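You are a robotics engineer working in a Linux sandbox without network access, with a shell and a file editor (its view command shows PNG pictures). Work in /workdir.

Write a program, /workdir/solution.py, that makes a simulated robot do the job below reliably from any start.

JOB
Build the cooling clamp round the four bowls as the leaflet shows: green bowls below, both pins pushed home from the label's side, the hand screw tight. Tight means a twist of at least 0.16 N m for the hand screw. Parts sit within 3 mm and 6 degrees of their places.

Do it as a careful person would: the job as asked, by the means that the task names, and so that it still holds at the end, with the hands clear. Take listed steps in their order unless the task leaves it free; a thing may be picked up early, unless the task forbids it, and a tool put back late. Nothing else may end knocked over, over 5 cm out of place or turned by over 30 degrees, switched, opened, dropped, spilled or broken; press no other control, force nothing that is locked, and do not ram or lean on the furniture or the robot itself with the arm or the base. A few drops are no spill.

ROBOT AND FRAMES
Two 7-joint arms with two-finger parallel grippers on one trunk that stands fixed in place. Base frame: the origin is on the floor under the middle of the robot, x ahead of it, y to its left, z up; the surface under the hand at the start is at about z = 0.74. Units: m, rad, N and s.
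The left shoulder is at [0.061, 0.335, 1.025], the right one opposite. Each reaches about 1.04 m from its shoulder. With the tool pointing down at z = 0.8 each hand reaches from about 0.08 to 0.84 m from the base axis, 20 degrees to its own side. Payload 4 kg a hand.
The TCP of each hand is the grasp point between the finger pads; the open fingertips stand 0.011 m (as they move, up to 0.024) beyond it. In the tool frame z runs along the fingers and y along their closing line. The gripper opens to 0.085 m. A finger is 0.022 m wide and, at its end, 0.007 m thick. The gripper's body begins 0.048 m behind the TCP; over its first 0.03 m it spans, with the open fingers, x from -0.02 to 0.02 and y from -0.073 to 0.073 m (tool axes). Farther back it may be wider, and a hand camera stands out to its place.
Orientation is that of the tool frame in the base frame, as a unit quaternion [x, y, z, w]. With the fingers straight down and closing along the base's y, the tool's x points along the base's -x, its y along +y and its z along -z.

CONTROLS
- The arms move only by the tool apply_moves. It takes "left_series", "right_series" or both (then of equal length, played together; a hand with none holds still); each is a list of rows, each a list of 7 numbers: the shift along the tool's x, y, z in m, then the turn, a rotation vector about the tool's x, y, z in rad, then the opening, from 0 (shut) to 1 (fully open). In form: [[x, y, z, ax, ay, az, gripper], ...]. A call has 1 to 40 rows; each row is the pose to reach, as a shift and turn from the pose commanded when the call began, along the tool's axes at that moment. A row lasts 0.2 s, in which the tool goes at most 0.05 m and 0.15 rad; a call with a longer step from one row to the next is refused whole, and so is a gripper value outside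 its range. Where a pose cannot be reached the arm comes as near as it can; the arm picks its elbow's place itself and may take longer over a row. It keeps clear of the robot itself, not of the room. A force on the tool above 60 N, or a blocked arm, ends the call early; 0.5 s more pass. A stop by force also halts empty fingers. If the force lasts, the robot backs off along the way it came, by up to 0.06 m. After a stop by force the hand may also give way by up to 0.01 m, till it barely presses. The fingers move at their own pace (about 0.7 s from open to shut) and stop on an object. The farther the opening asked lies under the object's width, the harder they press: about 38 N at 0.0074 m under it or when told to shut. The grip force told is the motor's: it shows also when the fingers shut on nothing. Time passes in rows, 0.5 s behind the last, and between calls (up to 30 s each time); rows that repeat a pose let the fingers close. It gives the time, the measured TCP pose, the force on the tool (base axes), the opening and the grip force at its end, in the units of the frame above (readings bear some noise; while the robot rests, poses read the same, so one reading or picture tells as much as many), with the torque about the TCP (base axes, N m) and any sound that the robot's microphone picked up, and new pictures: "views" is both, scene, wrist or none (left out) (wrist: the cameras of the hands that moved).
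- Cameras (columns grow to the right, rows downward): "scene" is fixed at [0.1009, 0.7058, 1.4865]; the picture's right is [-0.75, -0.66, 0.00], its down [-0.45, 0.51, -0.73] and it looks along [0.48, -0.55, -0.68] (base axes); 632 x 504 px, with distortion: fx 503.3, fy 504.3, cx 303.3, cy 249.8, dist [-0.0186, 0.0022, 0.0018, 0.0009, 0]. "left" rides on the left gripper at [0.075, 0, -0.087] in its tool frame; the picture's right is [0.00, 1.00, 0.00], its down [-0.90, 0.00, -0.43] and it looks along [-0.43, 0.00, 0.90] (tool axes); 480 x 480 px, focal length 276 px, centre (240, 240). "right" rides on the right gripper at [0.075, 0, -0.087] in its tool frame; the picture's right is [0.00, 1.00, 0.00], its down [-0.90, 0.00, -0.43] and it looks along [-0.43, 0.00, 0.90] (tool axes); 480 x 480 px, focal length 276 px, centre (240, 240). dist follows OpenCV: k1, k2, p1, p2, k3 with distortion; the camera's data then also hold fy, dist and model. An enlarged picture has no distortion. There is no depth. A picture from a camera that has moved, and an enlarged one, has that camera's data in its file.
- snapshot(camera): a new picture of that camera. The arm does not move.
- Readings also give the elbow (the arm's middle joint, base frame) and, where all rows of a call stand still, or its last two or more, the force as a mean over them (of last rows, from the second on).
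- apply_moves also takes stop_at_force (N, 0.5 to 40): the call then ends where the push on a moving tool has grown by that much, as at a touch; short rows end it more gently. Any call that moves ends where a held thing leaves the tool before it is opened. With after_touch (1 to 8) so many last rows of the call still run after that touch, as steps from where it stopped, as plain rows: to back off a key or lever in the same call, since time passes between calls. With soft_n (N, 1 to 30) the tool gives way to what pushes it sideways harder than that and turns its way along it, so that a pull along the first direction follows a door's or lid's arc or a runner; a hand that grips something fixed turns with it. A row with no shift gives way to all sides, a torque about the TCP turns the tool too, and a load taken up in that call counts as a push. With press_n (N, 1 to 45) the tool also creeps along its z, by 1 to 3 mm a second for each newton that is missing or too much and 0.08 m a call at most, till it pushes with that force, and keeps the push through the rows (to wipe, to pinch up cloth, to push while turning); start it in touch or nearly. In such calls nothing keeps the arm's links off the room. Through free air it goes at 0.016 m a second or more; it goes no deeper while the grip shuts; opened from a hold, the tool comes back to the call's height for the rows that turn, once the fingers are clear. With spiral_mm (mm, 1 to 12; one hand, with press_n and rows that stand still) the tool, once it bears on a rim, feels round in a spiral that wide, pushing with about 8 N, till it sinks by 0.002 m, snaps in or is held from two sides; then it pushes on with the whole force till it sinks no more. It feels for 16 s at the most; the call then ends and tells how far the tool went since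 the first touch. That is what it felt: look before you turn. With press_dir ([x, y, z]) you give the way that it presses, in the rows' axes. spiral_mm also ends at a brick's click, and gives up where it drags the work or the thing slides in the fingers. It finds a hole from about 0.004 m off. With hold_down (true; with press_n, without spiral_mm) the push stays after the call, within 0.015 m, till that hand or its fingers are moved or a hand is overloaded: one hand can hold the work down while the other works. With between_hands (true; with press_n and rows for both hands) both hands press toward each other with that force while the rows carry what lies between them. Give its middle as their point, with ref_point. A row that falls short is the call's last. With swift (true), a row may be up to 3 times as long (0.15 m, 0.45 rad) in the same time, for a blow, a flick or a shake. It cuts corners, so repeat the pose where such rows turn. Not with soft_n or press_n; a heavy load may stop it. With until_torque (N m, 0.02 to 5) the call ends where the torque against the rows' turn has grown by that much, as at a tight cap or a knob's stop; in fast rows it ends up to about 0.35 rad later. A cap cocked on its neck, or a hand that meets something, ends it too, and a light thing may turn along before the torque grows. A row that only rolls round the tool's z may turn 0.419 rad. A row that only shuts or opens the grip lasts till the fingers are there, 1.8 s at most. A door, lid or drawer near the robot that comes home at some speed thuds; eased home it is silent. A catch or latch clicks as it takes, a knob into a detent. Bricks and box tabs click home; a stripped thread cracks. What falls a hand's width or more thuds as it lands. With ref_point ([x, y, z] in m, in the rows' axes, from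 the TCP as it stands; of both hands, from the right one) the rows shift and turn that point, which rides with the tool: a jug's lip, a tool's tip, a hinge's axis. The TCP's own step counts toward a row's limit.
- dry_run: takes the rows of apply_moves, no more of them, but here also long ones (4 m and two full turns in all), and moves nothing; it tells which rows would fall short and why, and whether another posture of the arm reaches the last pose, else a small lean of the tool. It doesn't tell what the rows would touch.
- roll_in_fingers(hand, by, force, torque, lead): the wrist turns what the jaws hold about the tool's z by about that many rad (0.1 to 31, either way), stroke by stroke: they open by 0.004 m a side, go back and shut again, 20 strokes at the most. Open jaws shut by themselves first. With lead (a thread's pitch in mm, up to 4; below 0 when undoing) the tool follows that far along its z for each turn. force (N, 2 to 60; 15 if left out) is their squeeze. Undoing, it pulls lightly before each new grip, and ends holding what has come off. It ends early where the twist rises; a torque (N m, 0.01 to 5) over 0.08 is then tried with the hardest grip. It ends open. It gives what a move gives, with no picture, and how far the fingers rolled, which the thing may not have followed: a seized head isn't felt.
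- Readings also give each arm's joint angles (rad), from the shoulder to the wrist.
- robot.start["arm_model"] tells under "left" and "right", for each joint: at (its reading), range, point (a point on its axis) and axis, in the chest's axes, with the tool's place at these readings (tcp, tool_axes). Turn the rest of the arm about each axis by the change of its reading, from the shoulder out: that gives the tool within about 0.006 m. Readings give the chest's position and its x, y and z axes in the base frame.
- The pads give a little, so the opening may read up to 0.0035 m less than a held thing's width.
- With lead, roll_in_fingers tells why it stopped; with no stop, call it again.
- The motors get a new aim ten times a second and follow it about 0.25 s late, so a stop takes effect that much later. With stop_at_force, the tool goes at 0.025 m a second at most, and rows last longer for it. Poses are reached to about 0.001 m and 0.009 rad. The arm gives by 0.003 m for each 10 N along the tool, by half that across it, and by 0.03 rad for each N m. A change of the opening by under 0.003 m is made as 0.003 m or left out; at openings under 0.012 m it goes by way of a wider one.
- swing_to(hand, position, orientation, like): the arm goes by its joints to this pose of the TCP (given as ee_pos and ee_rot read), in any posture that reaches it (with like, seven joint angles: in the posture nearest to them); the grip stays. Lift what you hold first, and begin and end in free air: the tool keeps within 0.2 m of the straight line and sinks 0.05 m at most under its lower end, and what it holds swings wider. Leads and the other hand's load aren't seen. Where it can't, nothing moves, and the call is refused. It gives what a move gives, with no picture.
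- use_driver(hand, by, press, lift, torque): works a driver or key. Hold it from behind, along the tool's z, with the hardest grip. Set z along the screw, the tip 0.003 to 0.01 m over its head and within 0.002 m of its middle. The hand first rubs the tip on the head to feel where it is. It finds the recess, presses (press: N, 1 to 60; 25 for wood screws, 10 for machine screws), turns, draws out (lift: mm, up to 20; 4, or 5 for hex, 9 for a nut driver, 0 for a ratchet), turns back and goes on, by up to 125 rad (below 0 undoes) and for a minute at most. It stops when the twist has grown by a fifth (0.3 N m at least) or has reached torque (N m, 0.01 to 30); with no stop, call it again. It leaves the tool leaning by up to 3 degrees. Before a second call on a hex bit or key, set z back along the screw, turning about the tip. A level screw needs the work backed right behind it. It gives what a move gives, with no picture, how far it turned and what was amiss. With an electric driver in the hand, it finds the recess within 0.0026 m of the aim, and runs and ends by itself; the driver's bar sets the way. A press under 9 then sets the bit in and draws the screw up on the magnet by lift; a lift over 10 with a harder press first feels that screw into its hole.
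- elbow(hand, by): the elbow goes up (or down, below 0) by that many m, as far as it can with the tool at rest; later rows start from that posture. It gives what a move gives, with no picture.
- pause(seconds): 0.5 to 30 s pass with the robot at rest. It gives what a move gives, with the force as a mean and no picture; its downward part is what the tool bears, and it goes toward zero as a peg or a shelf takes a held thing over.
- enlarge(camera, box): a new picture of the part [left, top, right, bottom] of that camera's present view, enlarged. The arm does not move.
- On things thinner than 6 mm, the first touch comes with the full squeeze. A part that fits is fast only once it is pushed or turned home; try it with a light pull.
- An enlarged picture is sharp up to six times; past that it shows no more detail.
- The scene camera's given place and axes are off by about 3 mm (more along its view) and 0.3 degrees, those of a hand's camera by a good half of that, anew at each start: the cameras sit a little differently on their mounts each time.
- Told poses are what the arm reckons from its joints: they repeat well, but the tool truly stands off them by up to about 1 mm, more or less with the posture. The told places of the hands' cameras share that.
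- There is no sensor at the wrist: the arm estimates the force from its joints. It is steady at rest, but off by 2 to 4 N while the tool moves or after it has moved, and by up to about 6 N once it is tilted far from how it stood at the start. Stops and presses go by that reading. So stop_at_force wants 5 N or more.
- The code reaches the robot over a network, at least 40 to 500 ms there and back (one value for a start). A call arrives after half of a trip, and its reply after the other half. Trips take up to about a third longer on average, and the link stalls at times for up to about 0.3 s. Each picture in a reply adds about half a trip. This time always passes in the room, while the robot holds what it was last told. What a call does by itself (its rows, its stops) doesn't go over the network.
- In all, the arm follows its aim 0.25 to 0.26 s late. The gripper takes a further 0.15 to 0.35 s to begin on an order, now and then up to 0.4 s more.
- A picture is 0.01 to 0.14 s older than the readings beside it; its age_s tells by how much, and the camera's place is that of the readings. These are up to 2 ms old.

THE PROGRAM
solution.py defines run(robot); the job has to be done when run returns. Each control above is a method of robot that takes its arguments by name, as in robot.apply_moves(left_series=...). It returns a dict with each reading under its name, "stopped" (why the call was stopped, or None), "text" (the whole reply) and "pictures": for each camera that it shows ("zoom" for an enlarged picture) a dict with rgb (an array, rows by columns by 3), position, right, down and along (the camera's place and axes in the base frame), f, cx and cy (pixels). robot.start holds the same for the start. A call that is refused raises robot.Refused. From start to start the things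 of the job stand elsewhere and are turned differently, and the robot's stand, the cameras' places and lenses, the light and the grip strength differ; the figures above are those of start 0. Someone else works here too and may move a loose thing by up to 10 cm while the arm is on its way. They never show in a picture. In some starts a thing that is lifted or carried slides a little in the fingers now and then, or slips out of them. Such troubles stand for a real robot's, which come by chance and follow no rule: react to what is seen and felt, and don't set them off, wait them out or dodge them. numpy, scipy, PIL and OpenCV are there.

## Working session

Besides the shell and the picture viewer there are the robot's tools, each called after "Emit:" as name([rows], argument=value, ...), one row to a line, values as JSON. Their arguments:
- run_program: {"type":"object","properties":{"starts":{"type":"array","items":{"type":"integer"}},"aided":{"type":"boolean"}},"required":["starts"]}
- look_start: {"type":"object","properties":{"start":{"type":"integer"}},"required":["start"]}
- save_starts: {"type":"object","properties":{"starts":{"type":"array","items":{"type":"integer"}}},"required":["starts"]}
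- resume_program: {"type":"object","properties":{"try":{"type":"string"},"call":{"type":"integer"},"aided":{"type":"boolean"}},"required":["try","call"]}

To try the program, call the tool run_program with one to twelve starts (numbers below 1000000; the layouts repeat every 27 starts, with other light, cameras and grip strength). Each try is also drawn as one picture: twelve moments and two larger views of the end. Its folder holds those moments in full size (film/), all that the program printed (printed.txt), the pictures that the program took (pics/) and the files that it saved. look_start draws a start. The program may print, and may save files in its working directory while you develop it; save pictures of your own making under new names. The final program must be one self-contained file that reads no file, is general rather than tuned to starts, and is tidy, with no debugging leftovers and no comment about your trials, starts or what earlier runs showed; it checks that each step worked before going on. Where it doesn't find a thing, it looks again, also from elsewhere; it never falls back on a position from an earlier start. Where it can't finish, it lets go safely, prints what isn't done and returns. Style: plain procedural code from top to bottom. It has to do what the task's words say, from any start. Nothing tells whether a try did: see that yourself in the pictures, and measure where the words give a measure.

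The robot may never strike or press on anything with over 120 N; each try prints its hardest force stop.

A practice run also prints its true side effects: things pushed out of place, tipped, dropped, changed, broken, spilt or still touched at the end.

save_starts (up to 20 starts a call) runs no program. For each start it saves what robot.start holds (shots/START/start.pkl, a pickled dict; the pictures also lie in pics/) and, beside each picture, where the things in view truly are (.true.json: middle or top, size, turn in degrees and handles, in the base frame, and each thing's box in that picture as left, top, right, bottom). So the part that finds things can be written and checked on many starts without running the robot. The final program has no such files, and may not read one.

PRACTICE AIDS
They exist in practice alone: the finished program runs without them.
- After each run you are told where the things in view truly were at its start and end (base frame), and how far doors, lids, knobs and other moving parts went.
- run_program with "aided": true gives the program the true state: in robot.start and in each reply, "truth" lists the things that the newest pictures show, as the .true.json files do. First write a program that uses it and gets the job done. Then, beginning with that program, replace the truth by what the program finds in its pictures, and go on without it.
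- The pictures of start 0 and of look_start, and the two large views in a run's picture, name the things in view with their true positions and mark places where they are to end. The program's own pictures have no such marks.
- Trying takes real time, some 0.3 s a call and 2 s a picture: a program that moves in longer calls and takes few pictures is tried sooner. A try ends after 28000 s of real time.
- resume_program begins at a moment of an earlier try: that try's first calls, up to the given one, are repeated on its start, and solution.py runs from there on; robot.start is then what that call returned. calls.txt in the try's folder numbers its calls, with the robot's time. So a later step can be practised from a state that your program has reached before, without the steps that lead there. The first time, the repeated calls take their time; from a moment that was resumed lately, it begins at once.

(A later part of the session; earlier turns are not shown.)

```bash
cd /workdir && cat dev/src/a_core.py dev/src/b_models.py
```

```text
"""Builds the cooling clamp: rods, bowls, former, yoke, pins and hand screw, in the leaflet's order."""

import contextlib
import itertools

import cv2
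import numpy as np
from scipy.spatial import ConvexHull
from scipy.spatial.transform import Rotation

X, Y, Z = np.eye(3)

# What the program knows about the robot and the room at the moment.
state = {}


# ---------------------------------------------------------------- geometry

def unit(vector):
    return vector / np.linalg.norm(vector, axis=-1, keepdims=True)


def turn(axis, degrees):
    return Rotation.from_rotvec(np.radians(degrees) * np.asarray(axis, float)).as_matrix()


def heading(degrees):
    return np.array([np.cos(np.radians(degrees)), np.sin(np.radians(degrees)), 0.0])


def bearing(vector):
    return np.degrees(np.arctan2(vector[1], vector[0]))


def wrapped(angle, period=360.0):
    return (angle + period / 2) % period - period / 2


def flat(vector):
    return np.hypot(vector[0], vector[1])


def frame(position, axes=None):
    pose = np.eye(4)
    pose[:3, 3] = position
    if axes is not None:
        pose[:3, :3] = axes
    return pose


def carry(pose, points):
    return np.asarray(points, float) @ pose[:3, :3].T + pose[:3, 3]


def tilt(pose):
    return np.degrees(np.arccos(np.clip(pose[2, 2], -1, 1)))


def faces_of(solid):
    """The planes round a solid, which is the hull of its points, as rows of an outward normal and an offset."""
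    return np.unique(ConvexHull(solid).equations.round(6), axis=0)


# ---------------------------------------------------------------- pictures

def colours(rgb):
    """Brightness, red over green and blue over green, all as logarithms."""
    logs = np.log(np.asarray(rgb, np.float32) + 8)
    return np.dstack([logs.mean(2), logs[..., 0] - logs[..., 1], logs[..., 2] - logs[..., 1]])


def grey_level(rgb):
    """The colour of the plain grey table top, which serves as the white balance."""
    colour = colours(cv2.blur(rgb, (5, 5)))[:260].reshape(-1, 3)
    grey = colour[(np.abs(colour[:, 1]) < 0.12) & (np.abs(colour[:, 2] + 0.06) < 0.15) & (colour[:, 0] > 4.2)]
    return np.median(grey, axis=0) if len(grey) > 500 else np.array([4.9, -0.02, -0.07])


def make_view(picture, grey, eye):
    """A picture ready for measuring. "cover" holds 1 / depth of whatever is known to block each pixel."""
    return {"colour": colours(picture["rgb"]) - grey.astype(np.float32),
            "cover": np.zeros(picture["rgb"].shape[:2], np.float32),
            "eye": np.array(eye),
            "axes": unit(np.array([picture["right"], picture["down"], picture["along"]], float)),
            "f": picture["f"], "centre": np.array([picture["cx"], picture["cy"]]) - 0.5}


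def project(view, points):
    local = (np.asarray(points) - view["eye"]) @ view["axes"].T
    return view["centre"] + view["f"] * local[..., :2] / np.maximum(local[..., 2:], 0.01)


def sample(image, pixels):
    pixels = np.asarray(pixels, np.float32)
    grid = pixels.reshape(-1, pixels.shape[-2], 2)
    values = cv2.remap(image, grid[..., 0], grid[..., 1], cv2.INTER_LINEAR, borderMode=cv2.BORDER_REPLICATE)
    return values.reshape(pixels.shape[:-1] + image.shape[2:])


def nearest(image, pixels):
    column, row = np.moveaxis(np.rint(pixels).astype(int), -1, 0)
    return image[row.clip(0, image.shape[0] - 1), column.clip(0, image.shape[1] - 1)]


def visible(view, points, pixels):
    inside = np.all((pixels > 3) & (pixels < np.array(view["cover"].shape[::-1]) - 4), axis=-1)
    depth = (points - view["eye"]) @ view["axes"][2]
    return inside & (depth > 0.01) & (nearest(view["cover"], pixels) * (depth - 0.003) < 1)


def pixels_inside(shape, corners):
    """The rows and columns of the pixels within the hull of the corners."""
    hull = cv2.convexHull(np.rint(corners).clip(-20000, 20000).astype(np.int32))
    return np.nonzero(cv2.fillConvexPoly(np.zeros(shape, np.uint8), hull, 1))


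def behind(view, solids):
    """The view with these solids added to its cover."""
    cover = view["cover"].copy()
    for solid in solids:
        local = (solid - view["eye"]) @ view["axes"].T
        if np.sum(local[:, 2] > 0.02) > 2:
            rows, columns = pixels_inside(cover.shape, project(view, solid[local[:, 2] > 0.02]))
            rays = np.c_[(np.c_[columns, rows] - view["centre"]) / view["f"], np.ones(len(rows))]
            faces = faces_of(local)
            fronts = faces[faces[:, 3] > 0]
            nearness = (rays @ (fronts[:, :3] / -fronts[:, 3:]).T).min(1, initial=50)
            cover[rows, columns] = np.maximum(cover[rows, columns], nearness)
    return {**view, "cover": cover}


# ---------------------------------------------------------------- fitting outlines to pictures
# An outline is an array with one row for each point on an edge: the point, the edge's direction, and
# the mix of colours that is stronger on the edge's left than on its right (zero for any contrast).

ANY, DARK, BLACK = (0, 0, 0), (-0.7, 0, 0), (-0.6, -0.5, 0.4)
BLUE, RED, GREEN, YELLOW = (0, -0.7, 0.7), (0, 1, 0), (0, -0.8, -0.3), (0, 0, -0.8)
PALE, PALE_ON_BLUE, BRASS_ON_RED = (0.3, -0.7, 0.7), (0.4, 0.6, 0), (0.2, -0.6, -0.6)


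def edge(start, end, mix, count):
    start, end = np.asarray(start, float), np.asarray(end, float)
    points = start + np.linspace(0.08, 0.92, count)[:, None] * (end - start)
    return np.hstack([points, np.tile([*unit(end - start), *mix], (count, 1))])


def loop(points, mix):
    """A closed curve that runs anticlockwise as seen from above."""
    directions = unit(np.roll(points, -1, 0) - np.roll(points, 1, 0))
    return np.hstack([points, directions, np.tile(mix, (len(points), 1))])


def circle(centre, radius, mix, count):
    angles = np.arange(count) * 2 * np.pi / count
    return loop(centre + np.reshape(radius, (-1, 1)) * np.c_[np.cos(angles), np.sin(angles), 0 * angles], mix)


def rectangle(centre, half_x, half_y, mix, step):
    c = np.add(centre, np.array([[1, -1, 0], [1, 1, 0], [-1, 1, 0], [-1, -1, 0]]) * [half_x, half_y, 0])
    return np.vstack([edge(c[i - 1], c[i], mix, 2 + int(flat(c[i] - c[i - 1]) / step)) for i in range(4)])


def prism_ends(eye, section, bottom, top):
    """The stretches of an upright prism's two end faces that bound it as the eye sees it."""
    front = np.sum((eye - section[:, :3]) * np.cross(section[:, 3:6], Z), axis=1) > 0
    ends = []
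    for height, face_shows in ((top, eye[2] > top), (bottom, eye[2] < bottom)):
        rows = section[front != face_shows].copy()
        rows[:, 2] = height
        rows[:, 3:6] *= 1 if eye[2] > height else -1
        ends.append(rows)
    return np.vstack(ends)


def cylinder_sides(eye, radius, bottom, top, mix, count):
    """The two sides of a cylinder round the z axis as the eye sees them."""
    toward = unit(eye * [1, 1, 0] + 1e-9)
    sine = min(radius / (flat(eye) + 1e-9), 0.99)
    right = radius * (sine * toward + np.sqrt(1 - sine ** 2) * np.cross(Z, toward))
    left = 2 * radius * sine * toward - right
    return np.vstack([edge(bottom * Z + right, top * Z + right, mix, count),
                      edge(top * Z + left, bottom * Z + left, mix, count)])


def edge_profiles(view, pixels, normals, mixes, reach):
    """For each point of an outline, the contrast at the steps of a line across it."""
    step = max(reach / 16, 0.5)
    colour = cv2.GaussianBlur(view["colour"], (0, 0), max(0.7, 0.7 * step))
    steps = np.arange(-18, 19) * step
    along = normals[:, ::-1] * [1, -1] * max(step, 1.0)
    across = pixels[:, None] + steps[:, None] * normals[:, None]
    lines = np.mean([sample(colour, across + k * along[:, None]) for k in (-2, -1, 0, 1, 2)], axis=0)
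    drop = lines[:, :-4] + lines[:, 1:-3] - lines[:, 3:-1] - lines[:, 4:]
    contrast = np.where(mixes.any(1)[:, None], np.einsum("ntc,nc->nt", drop, mixes).clip(0),
                        np.linalg.norm(drop * [0.7, 1, 1], axis=2))
    return contrast / 2, step


def nudged(pose, moves):
    """The pose after a shift (first three numbers) and a turn about its origin (last three)."""
    return frame(pose[:3, 3] + moves[:3], Rotation.from_rotvec(moves[3:]).as_matrix() @ pose[:3, :3])


def freedoms(shifts, turns=()):
    """The ways in which a pose may be wrong: shifts in m and turns in degrees, each as a vector."""
    return np.array([[*s, 0, 0, 0] for s in shifts] + [[0, 0, 0, *np.radians(t)] for t in turns])


def edge_evidence(views, outline, pose, ways, spread):
    """Contrast profiles across the outline, and how many steps each way of moving shifts each point."""
    profiles, slopes, sizes = [], [], []
    for view in views:
        rows = outline(carry(np.linalg.inv(pose), view["eye"]))
        points = carry(pose, rows[:, :3])
        pixels = project(view, points)
        seen = visible(view, points, pixels)
        if seen.sum() < 4:
            continue
        rows, points, pixels = rows[seen], points[seen], pixels[seen]
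        directions = unit(project(view, points + 1e-4 * rows[:, 3:6] @ pose[:3, :3].T) - pixels)
        normals = directions[:, ::-1] * [-1, 1]
        moved = [project(view, carry(nudged(pose, 0.01 * way), rows[:, :3])) for way in ways]
        slope = np.einsum("wnc,nc->nw", 100 * (moved - pixels), normals)
        reach = np.clip(1.3 * np.percentile(np.linalg.norm(slope * spread, axis=1), 85), 5, 120)
        contrast, step = edge_profiles(view, pixels, normals, rows[:, 6:], reach)
        profiles.append(contrast)
        slopes.append(slope / step)
        sizes.append(step * np.linalg.norm(points - view["eye"], axis=1) / view["f"])
    if sum(map(len, profiles)) < 12:
        return None
    return np.vstack(profiles), np.vstack(slopes), np.concatenate(sizes)


def fit(views, outline, pose, ways, faint=0.06, slack=0.0006):
    """Moves a part's outline onto the edges in the views.

    Gives the pose, and the share of the outline in sight that lies within `slack` of an edge
    with more than the contrast `faint`.
    """
    dice = np.random.default_rng(0)
    total = np.zeros(len(ways))
    support = 0.0
    for spread in (1.0, 0.4, 0.15, 0.0, 0.0):
        evidence = edge_evidence(views, outline, pose, ways, spread)
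        if evidence is None:
            return pose, 0.0
        contrast, slopes, sizes = evidence
        rows = np.arange(len(contrast))
        move = np.zeros(len(ways))
        if spread:
            merit = np.pad(contrast / (contrast + 0.5 * contrast.max(1, keepdims=True) + 2 * faint), ((0, 0), (1, 1)))
            for width in spread * np.array([0.6, 0.3, 0.12, 0.05]):
                trials = move + np.vstack([np.zeros(len(ways)), dice.normal(0, width, (700, len(ways)))])
                places = np.clip(np.rint(trials @ slopes.T + 17), 0, 34).astype(int)
                move = trials[np.argmax(merit[rows, places].mean(1) - 0.01 * ((total + trials) ** 2).sum(1))]
        else:
            peak = np.argmax(contrast * np.exp(-0.5 * ((np.arange(33) - 16) / 4.0) ** 2), axis=1).clip(1, 31)
            before, top, after = (contrast[rows, peak + k] for k in (-1, 0, 1))
            offsets = peak - 16 + (0.5 * (after - before) / np.maximum(2 * top - before - after, 1e-6)).clip(-1, 1)
            clear = (top > faint) * top / (top + 2 * faint)
            allowed = np.maximum(2.5, slack / sizes)
            for _ in range(6):
                misses = offsets - slopes @ move
                weighted = slopes.T * clear * np.clip(1 - (misses / (1.5 * allowed)) ** 2, 0, 1) ** 2 / allowed ** 2
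                move = np.linalg.solve(weighted @ slopes + np.eye(len(ways)), weighted @ offsets - total)
            support = np.mean((top > faint) & (np.abs(misses) < allowed))
        pose = nudged(pose, move @ ways)
        total += move
    return pose, support


# ---------------------------------------------------------------- outlines of the parts

SOCKETS = np.array([[1, -1, 0], [1, 1, 0], [-1, 1, 0], [-1, -1, 0]]) * 0.0515
POSTS = np.array([[0, -0.102, 0], [0, 0.102, 0]])


def pads_outline(eye):
    """The open finger pads in the tool's frame."""
    edges = []
    for side in (1, -1):
        shape = [((0.011, 0.0490, 0.0076), (0.011, 0.0435, 0.0076)),
                 ((0.007, 0.0423, 0.0098), (-0.007, 0.0423, 0.0098)),
                 ((-0.011, 0.0429, 0.006), (-0.011, 0.0429, -0.022)),
                 ((0.011, 0.0442, 0.007), (0.011, 0.0442, -0.025)),
                 ((0.011, 0.0494, 0.007), (0.011, 0.0494, -0.025)),
                 ((0.011, 0.0495, -0.0265), (0.011, 0.0445, -0.0265))]
        edges += [edge(np.multiply(a, (1, side, 1)), np.multiply(b, (1, side, 1)), ANY, 10) for a, b in shape]
    return np.vstack(edges)


def base_outline(eye):
    """Origin: the middle of the plate's top. The label is on the side of -x."""
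    edges = [prism_ends(eye, rectangle(0 * Z, 0.0716, 0.1215, BLUE, 0.007), -0.010, -0.0006),
             rectangle((-0.0609, 0, -0.0003), 0.0072, 0.0351, PALE_ON_BLUE, 0.007)]
    edges += [circle(socket + 0.0228 * Z, 0.005, DARK, 10) for socket in SOCKETS]
    edges += [rectangle(post + 0.1155 * Z, 0.0078, 0.0078, ANY, 0.0045) for post in POSTS]
    return np.vstack(edges)


def rod_outline(eye):
    """Origin: the middle of the lower end."""
    return np.vstack([cylinder_sides(eye, 0.005, 0.001, 0.074, ANY, 16),
                      prism_ends(eye, circle(0 * Z, 0.0047, ANY, 24), 0.0004, 0.0746)])


def standing_rod_outline(eye):
    """A rod in its holder."""
    return np.vstack([cylinder_sides(eye, 0.005, 0.03, 0.074, ANY, 5), circle(0.0745 * Z, 0.0048, PALE, 20),
                      circle(0.0247 * Z, 0.013, ANY, 16)])


def green_outline(eye):
    """Origin: the middle of the rim."""
    return circle(0 * Z, 0.0656, GREEN, 72)


def gold_outline(eye):
    return circle(0 * Z, 0.0656, YELLOW, 72)


def former_outline(eye):
    """Origin: the middle of the knob's top."""
    return np.vstack([circle(-0.027 * Z, 0.052, ANY, 56), circle(0 * Z, 0.0168, ANY, 24)])


def yoke_outline(eye):
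    """Origin: the middle of the top face, with y along the bar."""
    edges = [prism_ends(eye, rectangle(0 * Z, 0.0159, 0.1196, RED, 0.0065), -0.0138, -0.0003),
             circle(0 * Z, 0.0112, BRASS_ON_RED, 20)]
    return np.vstack(edges + [rectangle(post, 0.0087, 0.0087, ANY, 0.005) for post in POSTS])


def pin_outline(eye):
    """Origin: where the shaft leaves the head. The tip is on the side of -z."""
    return np.vstack([prism_ends(eye, circle(0 * Z, 0.0062, YELLOW, 20), 0.0002, 0.0168),
                      cylinder_sides(eye, 0.0064, 0, 0.016, YELLOW, 6),
                      cylinder_sides(eye, 0.003, -0.045, -0.004, ANY, 10),
                      prism_ends(eye, circle(0 * Z, 0.0011, ANY, 10), -0.0499, -0.049)[5:]])


def screw_outline(eye):
    """Origin: the middle of the knob's top, with a lobe along x."""
    lobes = 0.0185 + 0.00136 * np.cos(np.arange(72) * np.pi / 6)
    return prism_ends(eye, circle(0 * Z, lobes, BLACK, 72), -0.0123, -0.0013)


def fallen_screw_outline(eye):
    """A screw on its side, whose lobes may point any way."""
    return np.vstack([prism_ends(eye, circle(0 * Z, 0.0186, BLACK, 28), -0.0123, -0.0013),
                      cylinder_sides(eye, 0.0186, -0.0123, -0.0013, BLACK, 3),
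                      cylinder_sides(eye, 0.004, -0.041, -0.026, ANY, 6)])


# ---------------------------------------------------------------- the room that the parts take up

def drum(radius, bottom, top, centre=0 * Z, top_radius=None):
    return np.vstack([circle(centre + bottom * Z, radius, ANY, 16),
                      circle(centre + top * Z, top_radius or radius, ANY, 16)])[:, :3]


def block(low, high):
    return np.array(np.meshgrid(*zip(low, high))).reshape(3, -1).T


BOWL_SOLID = [drum(0.039, -0.033, 0.001, top_radius=0.068)]
SOLIDS = {
    "base": [block((-0.072, -0.122, -0.01), (0.072, 0.122, 0))]
            + [block(post - (0.012, 0.012, 0), post + (0.012, 0.012, 0.082)) for post in POSTS]
            + [block(post + (-0.008, -0.008, 0.082), post + (0.008, 0.008, 0.116)) for post in POSTS]
            + [drum(0.011, 0, 0.024, socket) for socket in SOCKETS],
    "rod": [drum(0.0055, 0, 0.075)],
    "green bowl": BOWL_SOLID,
    "gold bowl": BOWL_SOLID,
    "former": [drum(0.036, -0.056, -0.027, top_radius=0.053), drum(0.0185, -0.027, 0)],
    "yoke": [block((-0.016, y, -0.014), (0.016, y + 0.04, 0)) for y in np.arange(-0.12, 0.1, 0.04)],
    "pin": [drum(0.007, 0, 0.018), drum(0.0035, -0.05, 0)],
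    "screw": [drum(0.02, -0.014, 0), drum(0.0045, -0.042, -0.014)],
}


# The board, and the room behind it that is left to the leaflet, as they lie round the base at first.
SURROUNDINGS = [block((-0.09, -0.45, -0.03), (0.24, 0.45, -0.01))] + [
    block((0.247 + 0.045 * i, -0.24, -0.03), (0.44, 0.24, 0.063 + 0.09 * i)) for i in range(3)]
HOLDERS = {"rod": drum(0.013, 0, 0.025), "screw": drum(0.011, 0, 0.02),
           "pin": block((-0.012, -0.008, 0), (0.012, 0.008, 0.015))}


def solids_of(kind, pose):
    return [carry(pose, points) for points in SOLIDS[kind]]


def middle_of(kind, pose):
    return np.vstack(solids_of(kind, pose)).mean(0)


def fingertip(gap):
    """How far the fingertips stand beyond the TCP."""
    return 0.0235 - 0.0125 * (gap / 0.085) ** 1.7


def finger_solids(gap):
    """The fingers and the palm in the tool's frame."""
    inner, tip = gap / 2, fingertip(gap)
    pad = block((-0.0115, inner, tip - 0.038), (0.0115, inner + 0.0075, tip))
    back = np.vstack([block((-0.008, inner + 0.005, tip - 0.014), (0.008, inner + 0.014, tip - 0.008)),
                      block((-0.014, inner, tip - 0.052), (0.014, inner + 0.022, tip - 0.036))])
    links = np.vstack([block((-0.02, inner, tip - 0.05), (0.02, inner + 0.033, tip - 0.047)),
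                       block((-0.02, 0.005, -0.075), (0.02, 0.064 + 0.11 * gap, -0.06))])
    palm = block((-0.02, -0.03, -0.075), (0.02, 0.03, -0.048))
    return [part * [1, side, 1] for part in (pad, back, links) for side in (1, -1)] + [palm]


def hand_solids(gap):
    """The gripper with its camera and the wrist."""
    return finger_solids(gap) + [block((0.03, -0.046, -0.125), (0.098, 0.046, -0.083)), drum(0.046, -0.2, -0.085)]
```

```bash
cd /workdir && cat dev/src/c_find.py
```

```text
# ---------------------------------------------------------------- finding parts in a view

# For each kind of part: its outline, a point on it, the colour that shows there (limits for brightness,
# red over green and blue over green), the faintest edge that counts, and how true the outline is (m).
LOOKS = {
    "base": (base_outline, (0, 0.09, 0), ((-2, 1), (-1, -0.17), (-0.08, 1)), 0.08, 0.0006),
    "rod": (rod_outline, (0, 0, 0.073), ((-1.2, 2), (-0.2, 0.15), (-0.28, 0.2)), 0.04, 0.0005),
    "green bowl": (green_outline, (0, 0, -0.01), ((-3, 2), (-2, -0.1), (-2, -0.1)), 0.1, 0.0014),
    "gold bowl": (gold_outline, (0, 0, -0.01), ((-3, 2), (0, 0.4), (-2, -0.42)), 0.08, 0.0014),
    "former": (former_outline, (0, 0, 0), ((-1.2, 0.5), (0.12, 0.45), (-0.62, -0.18)), 0.025, 0.0008),
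    "yoke": (yoke_outline, (0, 0.05, 0), ((-2, 1), (0.55, 3), (-0.4, 1)), 0.1, 0.0006),
    "pin": (pin_outline, (0, 0, 0.009), ((-1, 1), (0.05, 0.45), (-3, -0.75)), 0.05, 0.0005),
    "screw": (screw_outline, (0, 0, -0.003), ((-3, -0.65), (-0.13, 0.13), (-0.17, 0.17)), 0.1, 0.0007),
}


def has_colour(view, kind, points):
    pixels = project(view, points)
    low, high = np.transpose(LOOKS[kind][2])
    colour = nearest(cv2.blur(view["colour"], (3, 3)), pixels)
    return visible(view, points, pixels) & np.all((colour > low) & (colour < high), axis=-1)


def scan(view, kind, outline, rests):
    """Slides the part over the work area in each of its resting poses and gives the best matches."""
    colour = cv2.GaussianBlur(view["colour"], (0, 0), 1.2)
    slope_x, slope_y = (cv2.Sobel(colour, cv2.CV_32F, dx, 1 - dx) / 2 for dx in (1, 0))
    step = 0.002 if kind in ("rod", "pin", "screw", "former") else 0.004
    grid = np.array(np.meshgrid(np.arange(*state["area"][0], step), np.arange(*state["area"][1], step), 0))
    grid = grid.reshape(3, -1).T
    faint = LOOKS[kind][3]
    matches = []
    for rest in rests:
        shifts = grid[has_colour(view, kind, grid + carry(rest, LOOKS[kind][1]))]
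        tiles = np.floor(shifts[:, 0] / 0.04) * 1000 + np.floor(shifts[:, 1] / 0.04)
        for tile in np.unique(tiles):
            here = shifts[tiles == tile]
            pose = frame(here.mean(0)) @ rest
            rows = outline(carry(np.linalg.inv(pose), view["eye"]))
            rows = rows[::1 + len(rows) // 70]
            middle = carry(pose, rows[:, :3])
            along = unit(project(view, middle + 1e-4 * rows[:, 3:6] @ pose[:3, :3].T) - project(view, middle))
            points = here[:, None] + carry(rest, rows[:, :3])
            pixels = project(view, points)
            dx, dy = nearest(slope_x, pixels), nearest(slope_y, pixels)
            across, lengthwise = dx * along[:, 1:] - dy * along[:, :1], dx * along[:, :1] + dy * along[:, 1:]
            mixes = rows[:, 6:]
            contrast = np.where(mixes.any(1), (across * mixes).sum(2) - np.abs((lengthwise * mixes).sum(2)),
                                np.linalg.norm(across, axis=2) - 1.5 * np.linalg.norm(lengthwise, axis=2)).clip(0)
            seen = visible(view, points, pixels)
            score = (seen * contrast / (contrast + faint)).sum(1) / np.maximum(seen.sum(1), 0.7 * len(rows))
            matches.append((score.max(), frame(here[score.argmax()]) @ rest))
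    best = []
    for score, pose in sorted(matches, key=lambda match: -match[0]):
        middle = middle_of(kind, pose)
        if score > 0.2 and len(best) < 8 and all(flat(middle - other) > 0.02 for other, _, _ in best):
            best.append((middle, score, pose))
    return [(score, pose) for _, score, pose in best]


def fit_part(views, kind, pose, ways, outline=None):
    return fit(views, outline or LOOKS[kind][0], pose, ways, *LOOKS[kind][3:])
```

```bash
cd /workdir && cat dev/src/d_motion.py
```

```text
# ---------------------------------------------------------------- readings and cameras

HANDS = ("left", "right")
SIDE = {"left": 1, "right": -1}


def other(hand):
    return HANDS[hand == "left"]


def command(name, **arguments):
    try:
        reply = getattr(state["robot"], name)(**arguments)
    except state["robot"].Refused as refusal:
        raise RuntimeError(f"the robot refused a move ({refusal})") from None
    state["reading"].update(reply)
    return reply


def tool_pose(hand):
    reading = state["reading"]
    return frame(reading[hand + "_ee_pos"], Rotation.from_quat(reading[hand + "_ee_rot"]).as_matrix())


def finger_gap(hand):
    return state["reading"][hand + "_finger_gap"]


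def force_on(hand):
    return np.array(state["reading"][hand + "_ft_force"])


def hand_view(hand, picture):
    camera, tool = state["camera"][hand], tool_pose(hand)
    view = make_view(picture, camera["grey"], carry(tool, camera["eye"]))
    return behind(view, [carry(tool, points) for points in finger_solids(finger_gap(hand))])


def calibrate_camera(hand, picture):
    """Finds where the camera really sits on the hand from where it sees the open finger pads."""
    tool, grey = tool_pose(hand), grey_level(picture["rgb"])
    view = make_view(picture, grey, picture["position"])
    seen, support = fit([view], pads_outline, tool, freedoms(0.005 * np.eye(3), [0.5 * view["axes"][2]]))
    shift = tool[:3, 3] - seen[:3, 3] if support > 0.75 else 0
    state["camera"][hand] = {"grey": grey, "f": view["f"], "centre": view["centre"],
                             "eye": carry(np.linalg.inv(tool), view["eye"] + shift),
                             "axes": view["axes"] @ tool[:3, :3]}
    return support > 0.75


def look(hand, points=None, margin=0.01):
    """A new view from the hand's camera, enlarged round the points if any are given."""
    if points is None:
        return hand_view(hand, command("snapshot", camera=hand)["pictures"][hand])
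    camera = state["camera"][hand]
    local = carry(np.linalg.inv(tool_pose(hand)), np.vstack(points))
    pixels = project(camera, local).clip(0, 480)
    border = margin * camera["f"] / np.linalg.norm(local - camera["eye"], axis=1).min()
    size = int(np.clip(np.ptp(pixels, axis=0).max() + 2 * border, 80, 480))
    left, top = (int(np.clip(c - size / 2, 0, 480 - size)) for c in (pixels.min(0) + pixels.max(0)) / 2)
    reply = command("enlarge", camera=hand, box=[left, top, left + size, top + size])
    return hand_view(hand, reply["pictures"]["zoom"])


# ---------------------------------------------------------------- moving the arms

def tool_axes(yaw, pitch=0.0, roll=0.0):
    """Fingers straight down, then rolled, pitched so that they point ahead, and turned by the yaw."""
    return turn(Z, yaw) @ turn(Y, -pitch) @ turn(X, roll) @ np.diag([-1.0, 1.0, -1.0])


def lean_and_yaw(hand, pose):
    """Splits the tool's orientation into a lean and a yaw within the range of that hand's wrist."""
    lean = np.cross(-Z, pose[:3, 2])
    lean *= np.arccos(np.clip(-pose[2, 2], -1, 1)) / (np.linalg.norm(lean) + 1e-9)
    upright = Rotation.from_rotvec(-lean).apply(-pose[:3, 0])
    return lean, wrapped(bearing(upright) - 110 * SIDE[hand]) + 110 * SIDE[hand]


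def between(hand, start, end, share):
    (lean_a, yaw_a), (lean_b, yaw_b) = lean_and_yaw(hand, start), lean_and_yaw(hand, end)
    axes = Rotation.from_rotvec(lean_a + share * (lean_b - lean_a)).as_matrix()
    return frame(start[:3, 3] + share * (end[:3, 3] - start[:3, 3]), axes @ tool_axes(yaw_a + share * (yaw_b - yaw_a)))


def line(hand, start, end, step, turn_step=7.0):
    """Poses along the straight way from start to end, without the start."""
    (lean_a, yaw_a), (lean_b, yaw_b) = lean_and_yaw(hand, start), lean_and_yaw(hand, end)
    angle = abs(yaw_b - yaw_a) + np.degrees(np.linalg.norm(lean_b - lean_a))
    count = 1 + int(max(np.linalg.norm(end[:3, 3] - start[:3, 3]) / step, angle / turn_step))
    return [between(hand, start, end, (i + 1) / count) for i in range(count)]


def rows_for(hand, poses):
    back = np.linalg.inv(tool_pose(hand))
    return [[*move[:3, 3], *Rotation.from_matrix(move[:3, :3]).as_rotvec(), state["opening"][hand]]
            for move in (back @ pose for pose in poses)]


def glide(hand, *poses, step=0.035, **options):
    """Moves in straight lines through the poses. Gives the reason if the robot stopped on the way."""
    path = [tool_pose(hand)]
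    for pose in poses:
        path += line(hand, path[-1], pose, step)
    size = 24 if step > 0.01 else 36
    for first in range(1, len(path), size):
        stretch = path[first:first + size]
        stretch = (line(hand, tool_pose(hand), stretch[0], max(step, 0.02)) + stretch[1:])[:39]
        rows = rows_for(hand, stretch + stretch[-1:])
        stopped = command("apply_moves", **{hand + "_series": rows}, **options)["stopped"]
        if stopped:
            return stopped
    return None


def is_at(hand, pose, distance, degrees):
    miss = np.linalg.inv(tool_pose(hand)) @ pose
    return np.linalg.norm(miss[:3, 3]) < distance and np.degrees(Rotation.from_matrix(miss[:3, :3]).magnitude()) < degrees


def settle(hand, pose):
    """Goes to a pose nearby, and corrects once more if the arm ends up beside it."""
    for _ in range(2):
        glide(hand, pose, step=0.012)
        check_load(hand)
        if is_at(hand, pose, 0.0006, 0.35):
            break


def raised(pose, height):
    return frame(height * Z) @ pose


def set_gap(hand, gap):
    state["opening"][hand] = float(np.clip(gap / 0.085, 0, 1))
    command("apply_moves", **{hand + "_series": [[0.0] * 6 + [state["opening"][hand]]] * 4})


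def from_shoulder(hand, pose):
    """The vector from the shoulder to the middle of the wrist."""
    return carry(pose, (0, 0, -0.3095)) - state["shoulder"][hand]


def strain(hand, pose):
    """A cost that grows toward the ends of the arm's reach and of the wrist's turn; infinite beyond them."""
    arm = from_shoulder(hand, pose)
    length = np.linalg.norm(arm)
    yaw = SIDE[hand] * (lean_and_yaw(hand, pose)[1] - np.clip(bearing(arm), -50, 50))
    if not 0.275 < length < 0.728 or not -35 < yaw < 270:
        return np.inf
    return max(0, length - 0.66) / 0.03 + max(0, 0.36 - length) / 0.04 + max(0, -10 - yaw) / 15


def within_reach(hand, pose):
    """The pose, shifted as little as needed to lie well inside the arm's reach."""
    arm = from_shoulder(hand, pose)
    near, far = (np.sqrt(max(length ** 2 - arm[2] ** 2, 0)) for length in (0.31, 0.725))
    return frame((np.clip(flat(arm), near, far) - flat(arm)) * unit(arm * [1, 1, 0])) @ pose


# ---------------------------------------------------------------- keeping clear of things

CELL, CORNER = 0.002, np.array([0.1, -0.75])


def built_solids(kinds):
    return [points for kind, place in state["built"] if kind in kinds for points in solids_of(kind, state["base"] @ place)]


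def obstacles(without=None):
    """The solids of everything known on the table, but for one loose thing and the bowls that a former sits in."""
    if state["base"] is None:
        return []
    kinds = [kind for kind in SOLIDS if not ("bowl" in kind and without and without["kind"] == "former")]
    loose = [solid for thing in state["things"] if thing is not without
             for solid in solids_of(thing["kind"], thing["pose"])]
    return state["surroundings"] + solids_of("base", state["base"]) + built_solids(kinds) + loose


def behind_obstacles(view, without=None):
    """The view with the obstacles in its cover, other than the flat ones that parts may lie on."""
    return behind(view, [solid for solid in obstacles(without) if solid[:, 2].max() > state["board"] + 0.012])


def clearance(walls, points):
    """How far the points stay from the walls, up to 0.012 m; below zero where they enter one."""
    least = 0.012
    for low, high, faces in walls:
        near = points[np.all((points > low - 0.012) & (points < high + 0.012), axis=1)]
        least = (near @ faces[:, :3].T + faces[:, 3]).max(1).min(initial=least)
    return least


def depth_in(heights, points):
    """How far the lowest of the points lies under the height map."""
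    return np.max(nearest(heights, (points[:, :2] - CORNER) / CELL) - points[:, 2])


def hand_points(gap, load=()):
    """Points all over the hand and the solids that it carries, in the tool's frame."""
    shares = np.linspace(0, 1, 5)[:, None, None, None]
    points = np.vstack([(solid[:, None] * shares + solid[None, ::2] * (1 - shares)).reshape(-1, 3)
                        for solid in hand_solids(gap) + list(load)])
    return np.unique(np.round(points / 0.001), axis=0) * 0.001


def wrist_bent_back(hand):
    return state["reading"][hand + "_joint angles"][5] < 0


def untangle(hand):
    """Goes up into free air and swings the arm back into its usual posture."""
    here, height = tool_pose(hand), state["board"] + 0.27
    glide(hand, within_reach(hand, raised(here, max(0.01, height - here[2, 3]))))
    goal = within_reach(hand, frame((0.48, here[1, 3], height + 0.03), tool_axes(60 * SIDE[hand])))
    with contextlib.suppress(RuntimeError):
        command("swing_to", hand=hand, position=list(goal[:3, 3]), like=state["posture"][hand],
                orientation=list(Rotation.from_matrix(goal[:3, :3]).as_quat()))


def best_option(options, gap, solids, approach=0.0, rise=0.06):
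    """Picks from (cost, hand, tool pose) one that the arm reaches with room all round the hand.

    The hand also needs room to come along its fingers by `approach`, and to go straight up by `rise`.
    Heights count four times, as a few millimetres are room enough over a top.
    """
    table = block((0, -1, 0), (1.2, 1, state["board"] - 0.012))
    solids = [(solid - 0.003 * Z) * [1, 1, 4] for solid in solids + [table]]
    walls = [(solid.min(0), solid.max(0), faces_of(solid)) for solid in solids]
    top = max(solid[:, 2].max() for solid in solids) + 0.012
    points, shares = hand_points(gap), np.linspace(0, 1, 4)[:, None]
    ranked = []
    for cost, hand, pose in options:
        cost += max(strain(hand, pose), strain(hand, raised(pose @ frame(-approach * Z), 0.02)))
        if np.isfinite(cost):
            shifts = np.unique(np.vstack([-approach * shares * pose[:3, 2], rise * shares * Z]), axis=0)
            swept = (carry(pose, points) + shifts[:, None]).reshape(-1, 3) * [1, 1, 4]
            room = clearance(walls, swept[swept[:, 2] < top])
            cost += np.interp(room, (-0.002, 0.002, 0.004, 0.008, 0.012), (12, 7, 4, 1.2, 0))
            if room > -0.002:
                ranked.append((cost + state["whim"] * state["dice"].random(), hand, pose))
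    for _, hand, pose in sorted(ranked, key=lambda option: option[0])[:8]:
        if not state["load"][other(hand)]:
            park(other(hand))
        way = [within_reach(hand, raised(p, 0.06)) for p in line(hand, tool_pose(hand), pose, 0.15, 40)] + [pose]
        if "short" not in command("dry_run", **{hand + "_series": rows_for(hand, way)})["text"]:
            return hand, pose
    raise RuntimeError("no hand gets there")


def free_heights():
    """A map of how high the hand has to be over each spot to pass well clear of everything."""
    heights = np.full((850, 500), state["board"] + 0.02, np.float32)
    for solid in obstacles():
        spots = pixels_inside(heights.shape, (solid[:, :2] - CORNER) / CELL)
        heights[spots] = np.maximum(heights[spots], solid[:, 2].max())
    return cv2.dilate(heights, cv2.getStructuringElement(cv2.MORPH_ELLIPSE, (19, 19))) + 0.012


def solids_of_hand(hand):
    return [carry(tool_pose(hand), solid) for solid in hand_solids(finger_gap(hand))]


def loaded_hand_points(hand):
    load = state["load"][hand]
    return hand_points(max(finger_gap(hand), 0.085 * state["opening"][hand]),
                       solids_of(load["kind"], load["pose"]) if load else ())


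def with_room(hand, pose):
    """The pose, raised as far as needed to be well clear of everything."""
    return raised(pose, max(0, depth_in(free_heights(), carry(pose, loaded_hand_points(hand))) - 0.006))


def travel(hand, goal):
    """Goes up as far as the things on the way need, across, and down to the goal."""
    for attempt in range(2):
        if attempt or wrist_bent_back(hand) and goal[2, 2] < -0.85:
            untangle(hand)
        points, heights, start = loaded_hand_points(hand), free_heights(), tool_pose(hand)
        way = [start] + [within_reach(hand, pose) for pose in line(hand, start, goal, 0.012, 3)[:-1]] + [goal]
        needed = np.array([pose[2, 3] + depth_in(heights, carry(pose, points)) for pose in way])
        cruise = np.minimum(np.maximum.accumulate(needed), np.maximum.accumulate(needed[::-1])[::-1])
        cruise = cv2.dilate(cruise[None], np.ones((1, 7)))[0]
        way = [within_reach(hand, raised(pose, max(0, height - pose[2, 3]))) for pose, height in zip(way, cruise)]
        glide(hand, *way[:-1:2], way[-1], goal, step=0.026 if state["load"][hand] else 0.035)
        check_load(hand)
        if is_at(hand, goal, 0.012, 5):
            return
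    raise RuntimeError(f"the {hand} hand did not get where it was sent")


def park(hand):
    """Takes the hand up and to its own side, out of the other one's way."""
    middle = 0.0 if state["base"] is None else state["base"][1, 3]
    if SIDE[hand] * (tool_pose(hand)[1, 3] - middle) < 0.25 or tool_pose(hand)[2, 3] < state["board"] + 0.2:
        travel(hand, frame((0.52, middle + 0.38 * SIDE[hand], state["board"] + 0.28), tool_axes(45 * SIDE[hand])))
```

```bash
cd /workdir && cat dev/src/e_stock.py
```

```text
# ---------------------------------------------------------------- keeping track of the loose parts
# A thing is a part that is not built in: its kind, its pose and the outline by which it is known.

COUNT = {"rod": 4, "green bowl": 2, "gold bowl": 2, "former": 1, "yoke": 1, "pin": 2, "screw": 1}
GOOD_FIT = 0.7


def thing_at(kind, pose):
    return {"kind": kind, "outline": LOOKS[kind][0], "pose": pose}


def spun(heights, axes, first, last, step):
    """Poses at these heights over the board, turned to a range of yaws."""
    return [frame((state["board"] + height) * Z, turn(Z, yaw) @ axes)
            for height in heights for yaw in range(first, last, step)]


def resting_ways(kind):
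    """How a part may be at rest: (outline, poses), first as it is laid out and then as it may have fallen."""
    upright, outline = np.eye(3), LOOKS[kind][0]
    if kind == "rod":
        standing = spun([0], upright, 0, 1, 1)
        return [(standing_rod_outline, standing), (outline, standing + spun([0.01], turn(Y, -90), 0, 180, 4))]
    if kind == "former":
        return [(outline, spun([0.056], upright, 0, 1, 1)), (outline, spun([0.07, 0.085, 0.1], upright, 0, 1, 1))]
    if kind == "yoke":
        return [(outline, spun([0.014], upright, -90, 90, 3)),
                (outline, spun([0.04, 0.07, 0.1, 0.13], upright, -90, 90, 5))]
    if kind == "pin":
        return [(outline, spun([0.014], turn(Y, -90), -24, 25, 12)),
                (outline, spun([0.01, 0.063], turn(Y, -88), 0, 360, 8))]
    if kind == "screw":
        return [(outline, spun([0.046], upright, 0, 60, 15)),
                (fallen_screw_outline, spun([0.022, 0.075], turn(Y, -63), 0, 360, 12))]
    leaning = [pose for height, lean in ((0.032, 16), (0.05, 20), (0.065, 35), (0.085, 25), (0.11, 25))
               for pose in spun([height], turn(Y, lean), 0, 360, 45)]
    return [(outline, spun([0.0325], upright, 0, 1, 1)), (outline, leaning)]


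def loose_ways(thing, eye, reach, rough):
    """The ways in which a thing may be off its supposed pose, as judged from this eye."""
    kind, pose = thing["kind"], thing["pose"]
    depth, lean = (1.5 * reach, 7) if "bowl" in kind else (0.7 * reach, 1.5)
    if rough:
        depth, lean = 0.012, 10
    axis = pose[:3, 2]
    if abs(axis[2]) < 0.7:
        turns = [6 * Z, lean * unit(np.cross(axis, Z))]
    else:
        turns = [lean * X, lean * Y] + {"yoke": [3 * axis], "screw": [10 * axis]}.get(kind, [])
    ways = freedoms([reach * X, reach * Y, depth * unit(pose[:3, 3] - eye)], turns)
    ways[:, :3] += np.cross(ways[:, 3:], pose[:3, 3] - middle_of(kind, pose)) * (kind in ("rod", "pin"))
    return ways


def missing(kind):
    placed = sum(name == kind for name, _ in state["built"])
    return COUNT[kind] - placed - sum(thing["kind"] == kind for thing in state["things"])


def forget(thing):
    state["things"] = [t for t in state["things"] if t is not thing]


def already_known(thing):
    """Whether a thing that was just found is one of the parts that are known to be there."""
    kind = thing["kind"]
    middle, (near, over) = middle_of(kind, thing["pose"]), (0.03, 0.0022) if "bowl" in kind else (0.01, 0.02)
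    loose = [middle - middle_of(kind, t["pose"]) for t in state["things"] if t["kind"] == kind and t is not thing]
    built = [middle - middle_of(kind, state["base"] @ place) for name, place in state["built"] if name == kind]
    return any(flat(gap) < near for gap in loose) or any(flat(gap) < 0.01 and gap[2] < over for gap in built)


def in_sight(view, thing):
    """The share of a thing's outline that the view can show."""
    pose = thing["pose"]
    points = carry(pose, thing["outline"](carry(np.linalg.inv(pose), view["eye"]))[:, :3])
    return visible(view, points, project(view, points)).mean()


def in_tenon(pin):
    """Whether a pin at this pose has its tip well inside one of the tenons."""
    tip = carry(np.linalg.inv(state["base"]) @ pin, -0.05 * Z)
    return -0.005 < tip[0] < 0.05 and np.hypot(abs(tip[1]) - 0.102, tip[2] - 0.1) < 0.007


def guesses(thing):
    """The poses from which to fit a thing. A knob's lobes may point elsewhere, and a pin may stand out."""
    pose = thing["pose"]
    if thing["outline"] is screw_outline:
        return [pose @ frame(0 * Z, turn(Z, angle)) for angle in (0, 20, 40)]
    if thing["kind"] == "pin" and in_tenon(pose):
        return [pose @ frame(out * Z) for out in np.arange(0, 0.035, 0.008)]
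    return [pose]


def measure(views, thing, reach, needed=GOOD_FIT, rough=False):
    """Fits a thing to the views and takes its pose from them. Tells whether it is there."""
    views = [behind_obstacles(view, thing) for view in views]
    best, found = needed, None
    for pose in guesses(thing):
        if best < 0.9:
            for _ in range(1 + rough):
                ways = loose_ways({**thing, "pose": pose}, views[-1]["eye"], reach, rough)
                pose, support = fit_part(views, thing["kind"], pose, ways, thing["outline"])
            if support > best and in_sight(views[-1], {**thing, "pose": pose}) > 0.35:
                best, found = support, pose
    if found is not None:
        thing["pose"] = found
    return found is not None


def look_at(hand, thing, margin=0.012):
    return look(hand, solids_of(thing["kind"], thing["pose"]), margin)


def go_to_see(hand, thing, distance, slants, yaws=range(-135, 136, 30), spins=(0,), last_eye=None):
    """Takes the camera to a place from which little of a thing is hidden, other than the last eye's.

    The line of sight has one of the slants and yaws, and the hand is turned about it by one of the spins.
    """
    camera, middle = state["camera"][hand], middle_of(thing["kind"], thing["pose"])
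    neighbour = solids_of_hand(other(hand)) if state["load"][other(hand)] else []
    options = []
    for slant, yaw in itertools.product(slants, yaws):
        sight, axes = -turn(Z, yaw) @ turn(Y, -slant) @ Z, tool_axes(yaw, slant - 12)
        eye = middle - distance * sight
        preview = {"eye": eye, "axes": camera["axes"] @ axes.T, "f": camera["f"] / 3, "centre": camera["centre"] / 3,
                   "cover": np.zeros((160, 160), np.float32)}
        cost = 6 * (1 - in_sight(behind(behind_obstacles(preview, thing), neighbour), thing))
        if last_eye is not None:
            cost += 15 * max(0, 0.45 - np.linalg.norm(sight - unit(middle - last_eye)))
        for spin in spins:
            pose = frame(eye, turn(sight, spin) @ axes) @ frame(-camera["eye"])
            turning = abs(lean_and_yaw(hand, pose)[1] - lean_and_yaw(hand, tool_pose(hand))[1])
            options.append((cost + turning / 90 + max(0, 140 - tilt(pose)) / 10, hand, pose))
    state["opening"][hand] = 1.0
    travel(hand, best_option(options, 0.085, obstacles() + neighbour)[1])


def survey(hand, thing):
    """Measures a thing that may lie anyhow, from two sides. Tells whether it is there."""
    views = []
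    for needed in (GOOD_FIT - 0.12, GOOD_FIT - 0.04):
        go_to_see(hand, thing, 0.26, (0, 15, 28), last_eye=views[0]["eye"] if views else None)
        views.append(look_at(hand, thing, 0.03))
        if not measure(views, thing, 0.005, needed, rough=True):
            return False
    return True


def take_stock(hand, kinds, fallen=False):
    """Forgets the things that have left their places in the hand's view, and looks there for missing ones."""
    view, kinds, news = look(hand), list(kinds), []
    for thing in list(state["things"]):
        pose = thing["pose"]
        if in_sight(behind_obstacles(view, thing), thing) > 0.8:
            if measure([view], thing, 0.003):
                thing["pose"] = pose
            elif not measure([look_at(hand, thing)], thing, 0.004):
                forget(thing)
                kinds.append(thing["kind"])
    for kind in (kind for kind in COUNT if kind in kinds):
        rough = fallen or "bowl" in kind
        for outline, rests in resting_ways(kind)[:1 + rough]:
            for score, pose in scan(behind_obstacles(view), kind, outline, rests) if missing(kind) else ():
                thing = {"kind": kind, "outline": outline, "pose": pose}
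                if (missing(kind) and score > 0.4 and measure([view], thing, 0.004, GOOD_FIT - 0.12, rough)
                        and not already_known(thing) and measure([look_at(hand, thing)], thing, 0.003, rough=rough)
                        and not already_known(thing)):
                    state["things"].append(thing)
                    news.append(thing)
    return view, news


def lookouts():
    """Hands and poses from which the cameras, between them, see the whole work area."""
    middle = np.array([0.55, 0.08, state["board"] + 0.3])
    if state["base"] is not None:
        middle[:2] = state["base"][:2, 3] + 0.01 * state["whim"] * state["dice"].uniform(-1, 1, 2)
    stands = [("right", 0.05, -0.27), ("left", 0.02, 0.0), ("left", 0.05, 0.34), ("left", 0.05, 0.47),
              ("right", 0.05, -0.41), ("right", 0.02, -0.17), ("left", 0.02, 0.2), ("right", 0.02, -0.02),
              ("right", -0.1, -0.28), ("right", -0.1, -0.08), ("left", -0.1, 0.1), ("left", -0.1, 0.38),
              ("right", 0.14, -0.12), ("left", 0.14, 0.14)]
    return [(hand, within_reach(hand, frame(middle + (x, y, 0), tool_axes(90 * SIDE[hand])))) for hand, x, y in stands]


def go_to_lookout(hand, pose):
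    park(other(hand))
    state["opening"][hand] = 1.0
    travel(hand, pose)


def search(kind, place):
    """A loose part of this kind: one that was just lost if it turns up, else the nearest to the base, or None.

    A lost part is also looked for at its place, as it may have fallen into it.
    """
    lost, place = state["lost"].pop(kind, None), state["base"] @ place
    known = [thing["pose"][:3, 3] for thing in state["things"] if thing["kind"] == kind]
    spot = lost if lost is not None else min(known, key=lambda p: flat(p - state["base"][:3, 3]), default=place[:3, 3])
    stands = sorted(lookouts(), key=lambda s: flat((s[1][:3, 3] - spot) * [0.5, 1, 0] - 0.03 * SIDE[s[0]] * Y))
    for number, (hand, pose) in enumerate(stands):
        go_to_lookout(hand, pose)
        view, news = take_stock(hand, [kind], fallen=True)
        if lost is not None and missing(kind) and number in ((0, 4) if flat(lost - place[:3, 3]) < 0.06 else (4,)):
            news.append(thing_at(kind, place))
            state["things"].append(news[-1])
        found = []
        for thing in news:
            if not survey(hand, thing) or already_known(thing):
                forget(thing)
            elif thing["kind"] == kind:
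                found.append(thing)
        if found:
            return found[0]
        if lost is None or number > 3 or not missing(kind):
            things = [thing for thing in state["things"] if thing["kind"] == kind and in_sight(view, thing) > 0.7]
            for thing in sorted(things, key=lambda t: flat(t["pose"][:3, 3] - state["base"][:3, 3])):
                if news:
                    go_to_lookout(hand, pose)
                if measure([look_at(hand, thing)], thing, 0.004):
                    return thing
    return None


# ---------------------------------------------------------------- keeping track of the base

def fit_base(view, pose, reach):
    blocking = solids_of("base", pose)[1:5] + [solid for kind, place in state["built"]
                                               for solid in solids_of(kind, pose @ place)]
    ways = freedoms([reach * X, reach * Y, 0.3 * reach * Z], [400 * reach * Z])
    return fit_part([behind(view, blocking)], "base", pose, ways)


def find_base(view):
    """Looks for the base anywhere in the view. Tells whether it is there."""
    for _, pose in scan(view, "base", base_outline, spun([0.01], np.eye(3), -45, 46, 3))[:3]:
        pose, support = fit_base(view, pose, 0.005)
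        if support > GOOD_FIT and in_sight(view, thing_at("base", pose)) > 0.5:
            state["base"] = pose
            return True
    return False


def search_base():
    stands = lookouts()
    for hand, pose in stands[1:2] + stands[5:] + stands[:5]:
        if not state["load"][hand]:
            go_to_lookout(hand, pose)
            if find_base(look(hand)):
                return
    raise RuntimeError("the base cannot be found")


def update_base(view):
    """Takes the base's pose from the view, and tells whether that shows it about where it was."""
    for reach, needed in ((0.004, GOOD_FIT - 0.1), (0.012, GOOD_FIT)):
        pose, support = fit_base(view, state["base"], reach)
        if support > needed:
            state["base"] = pose
            return True
    return False
```

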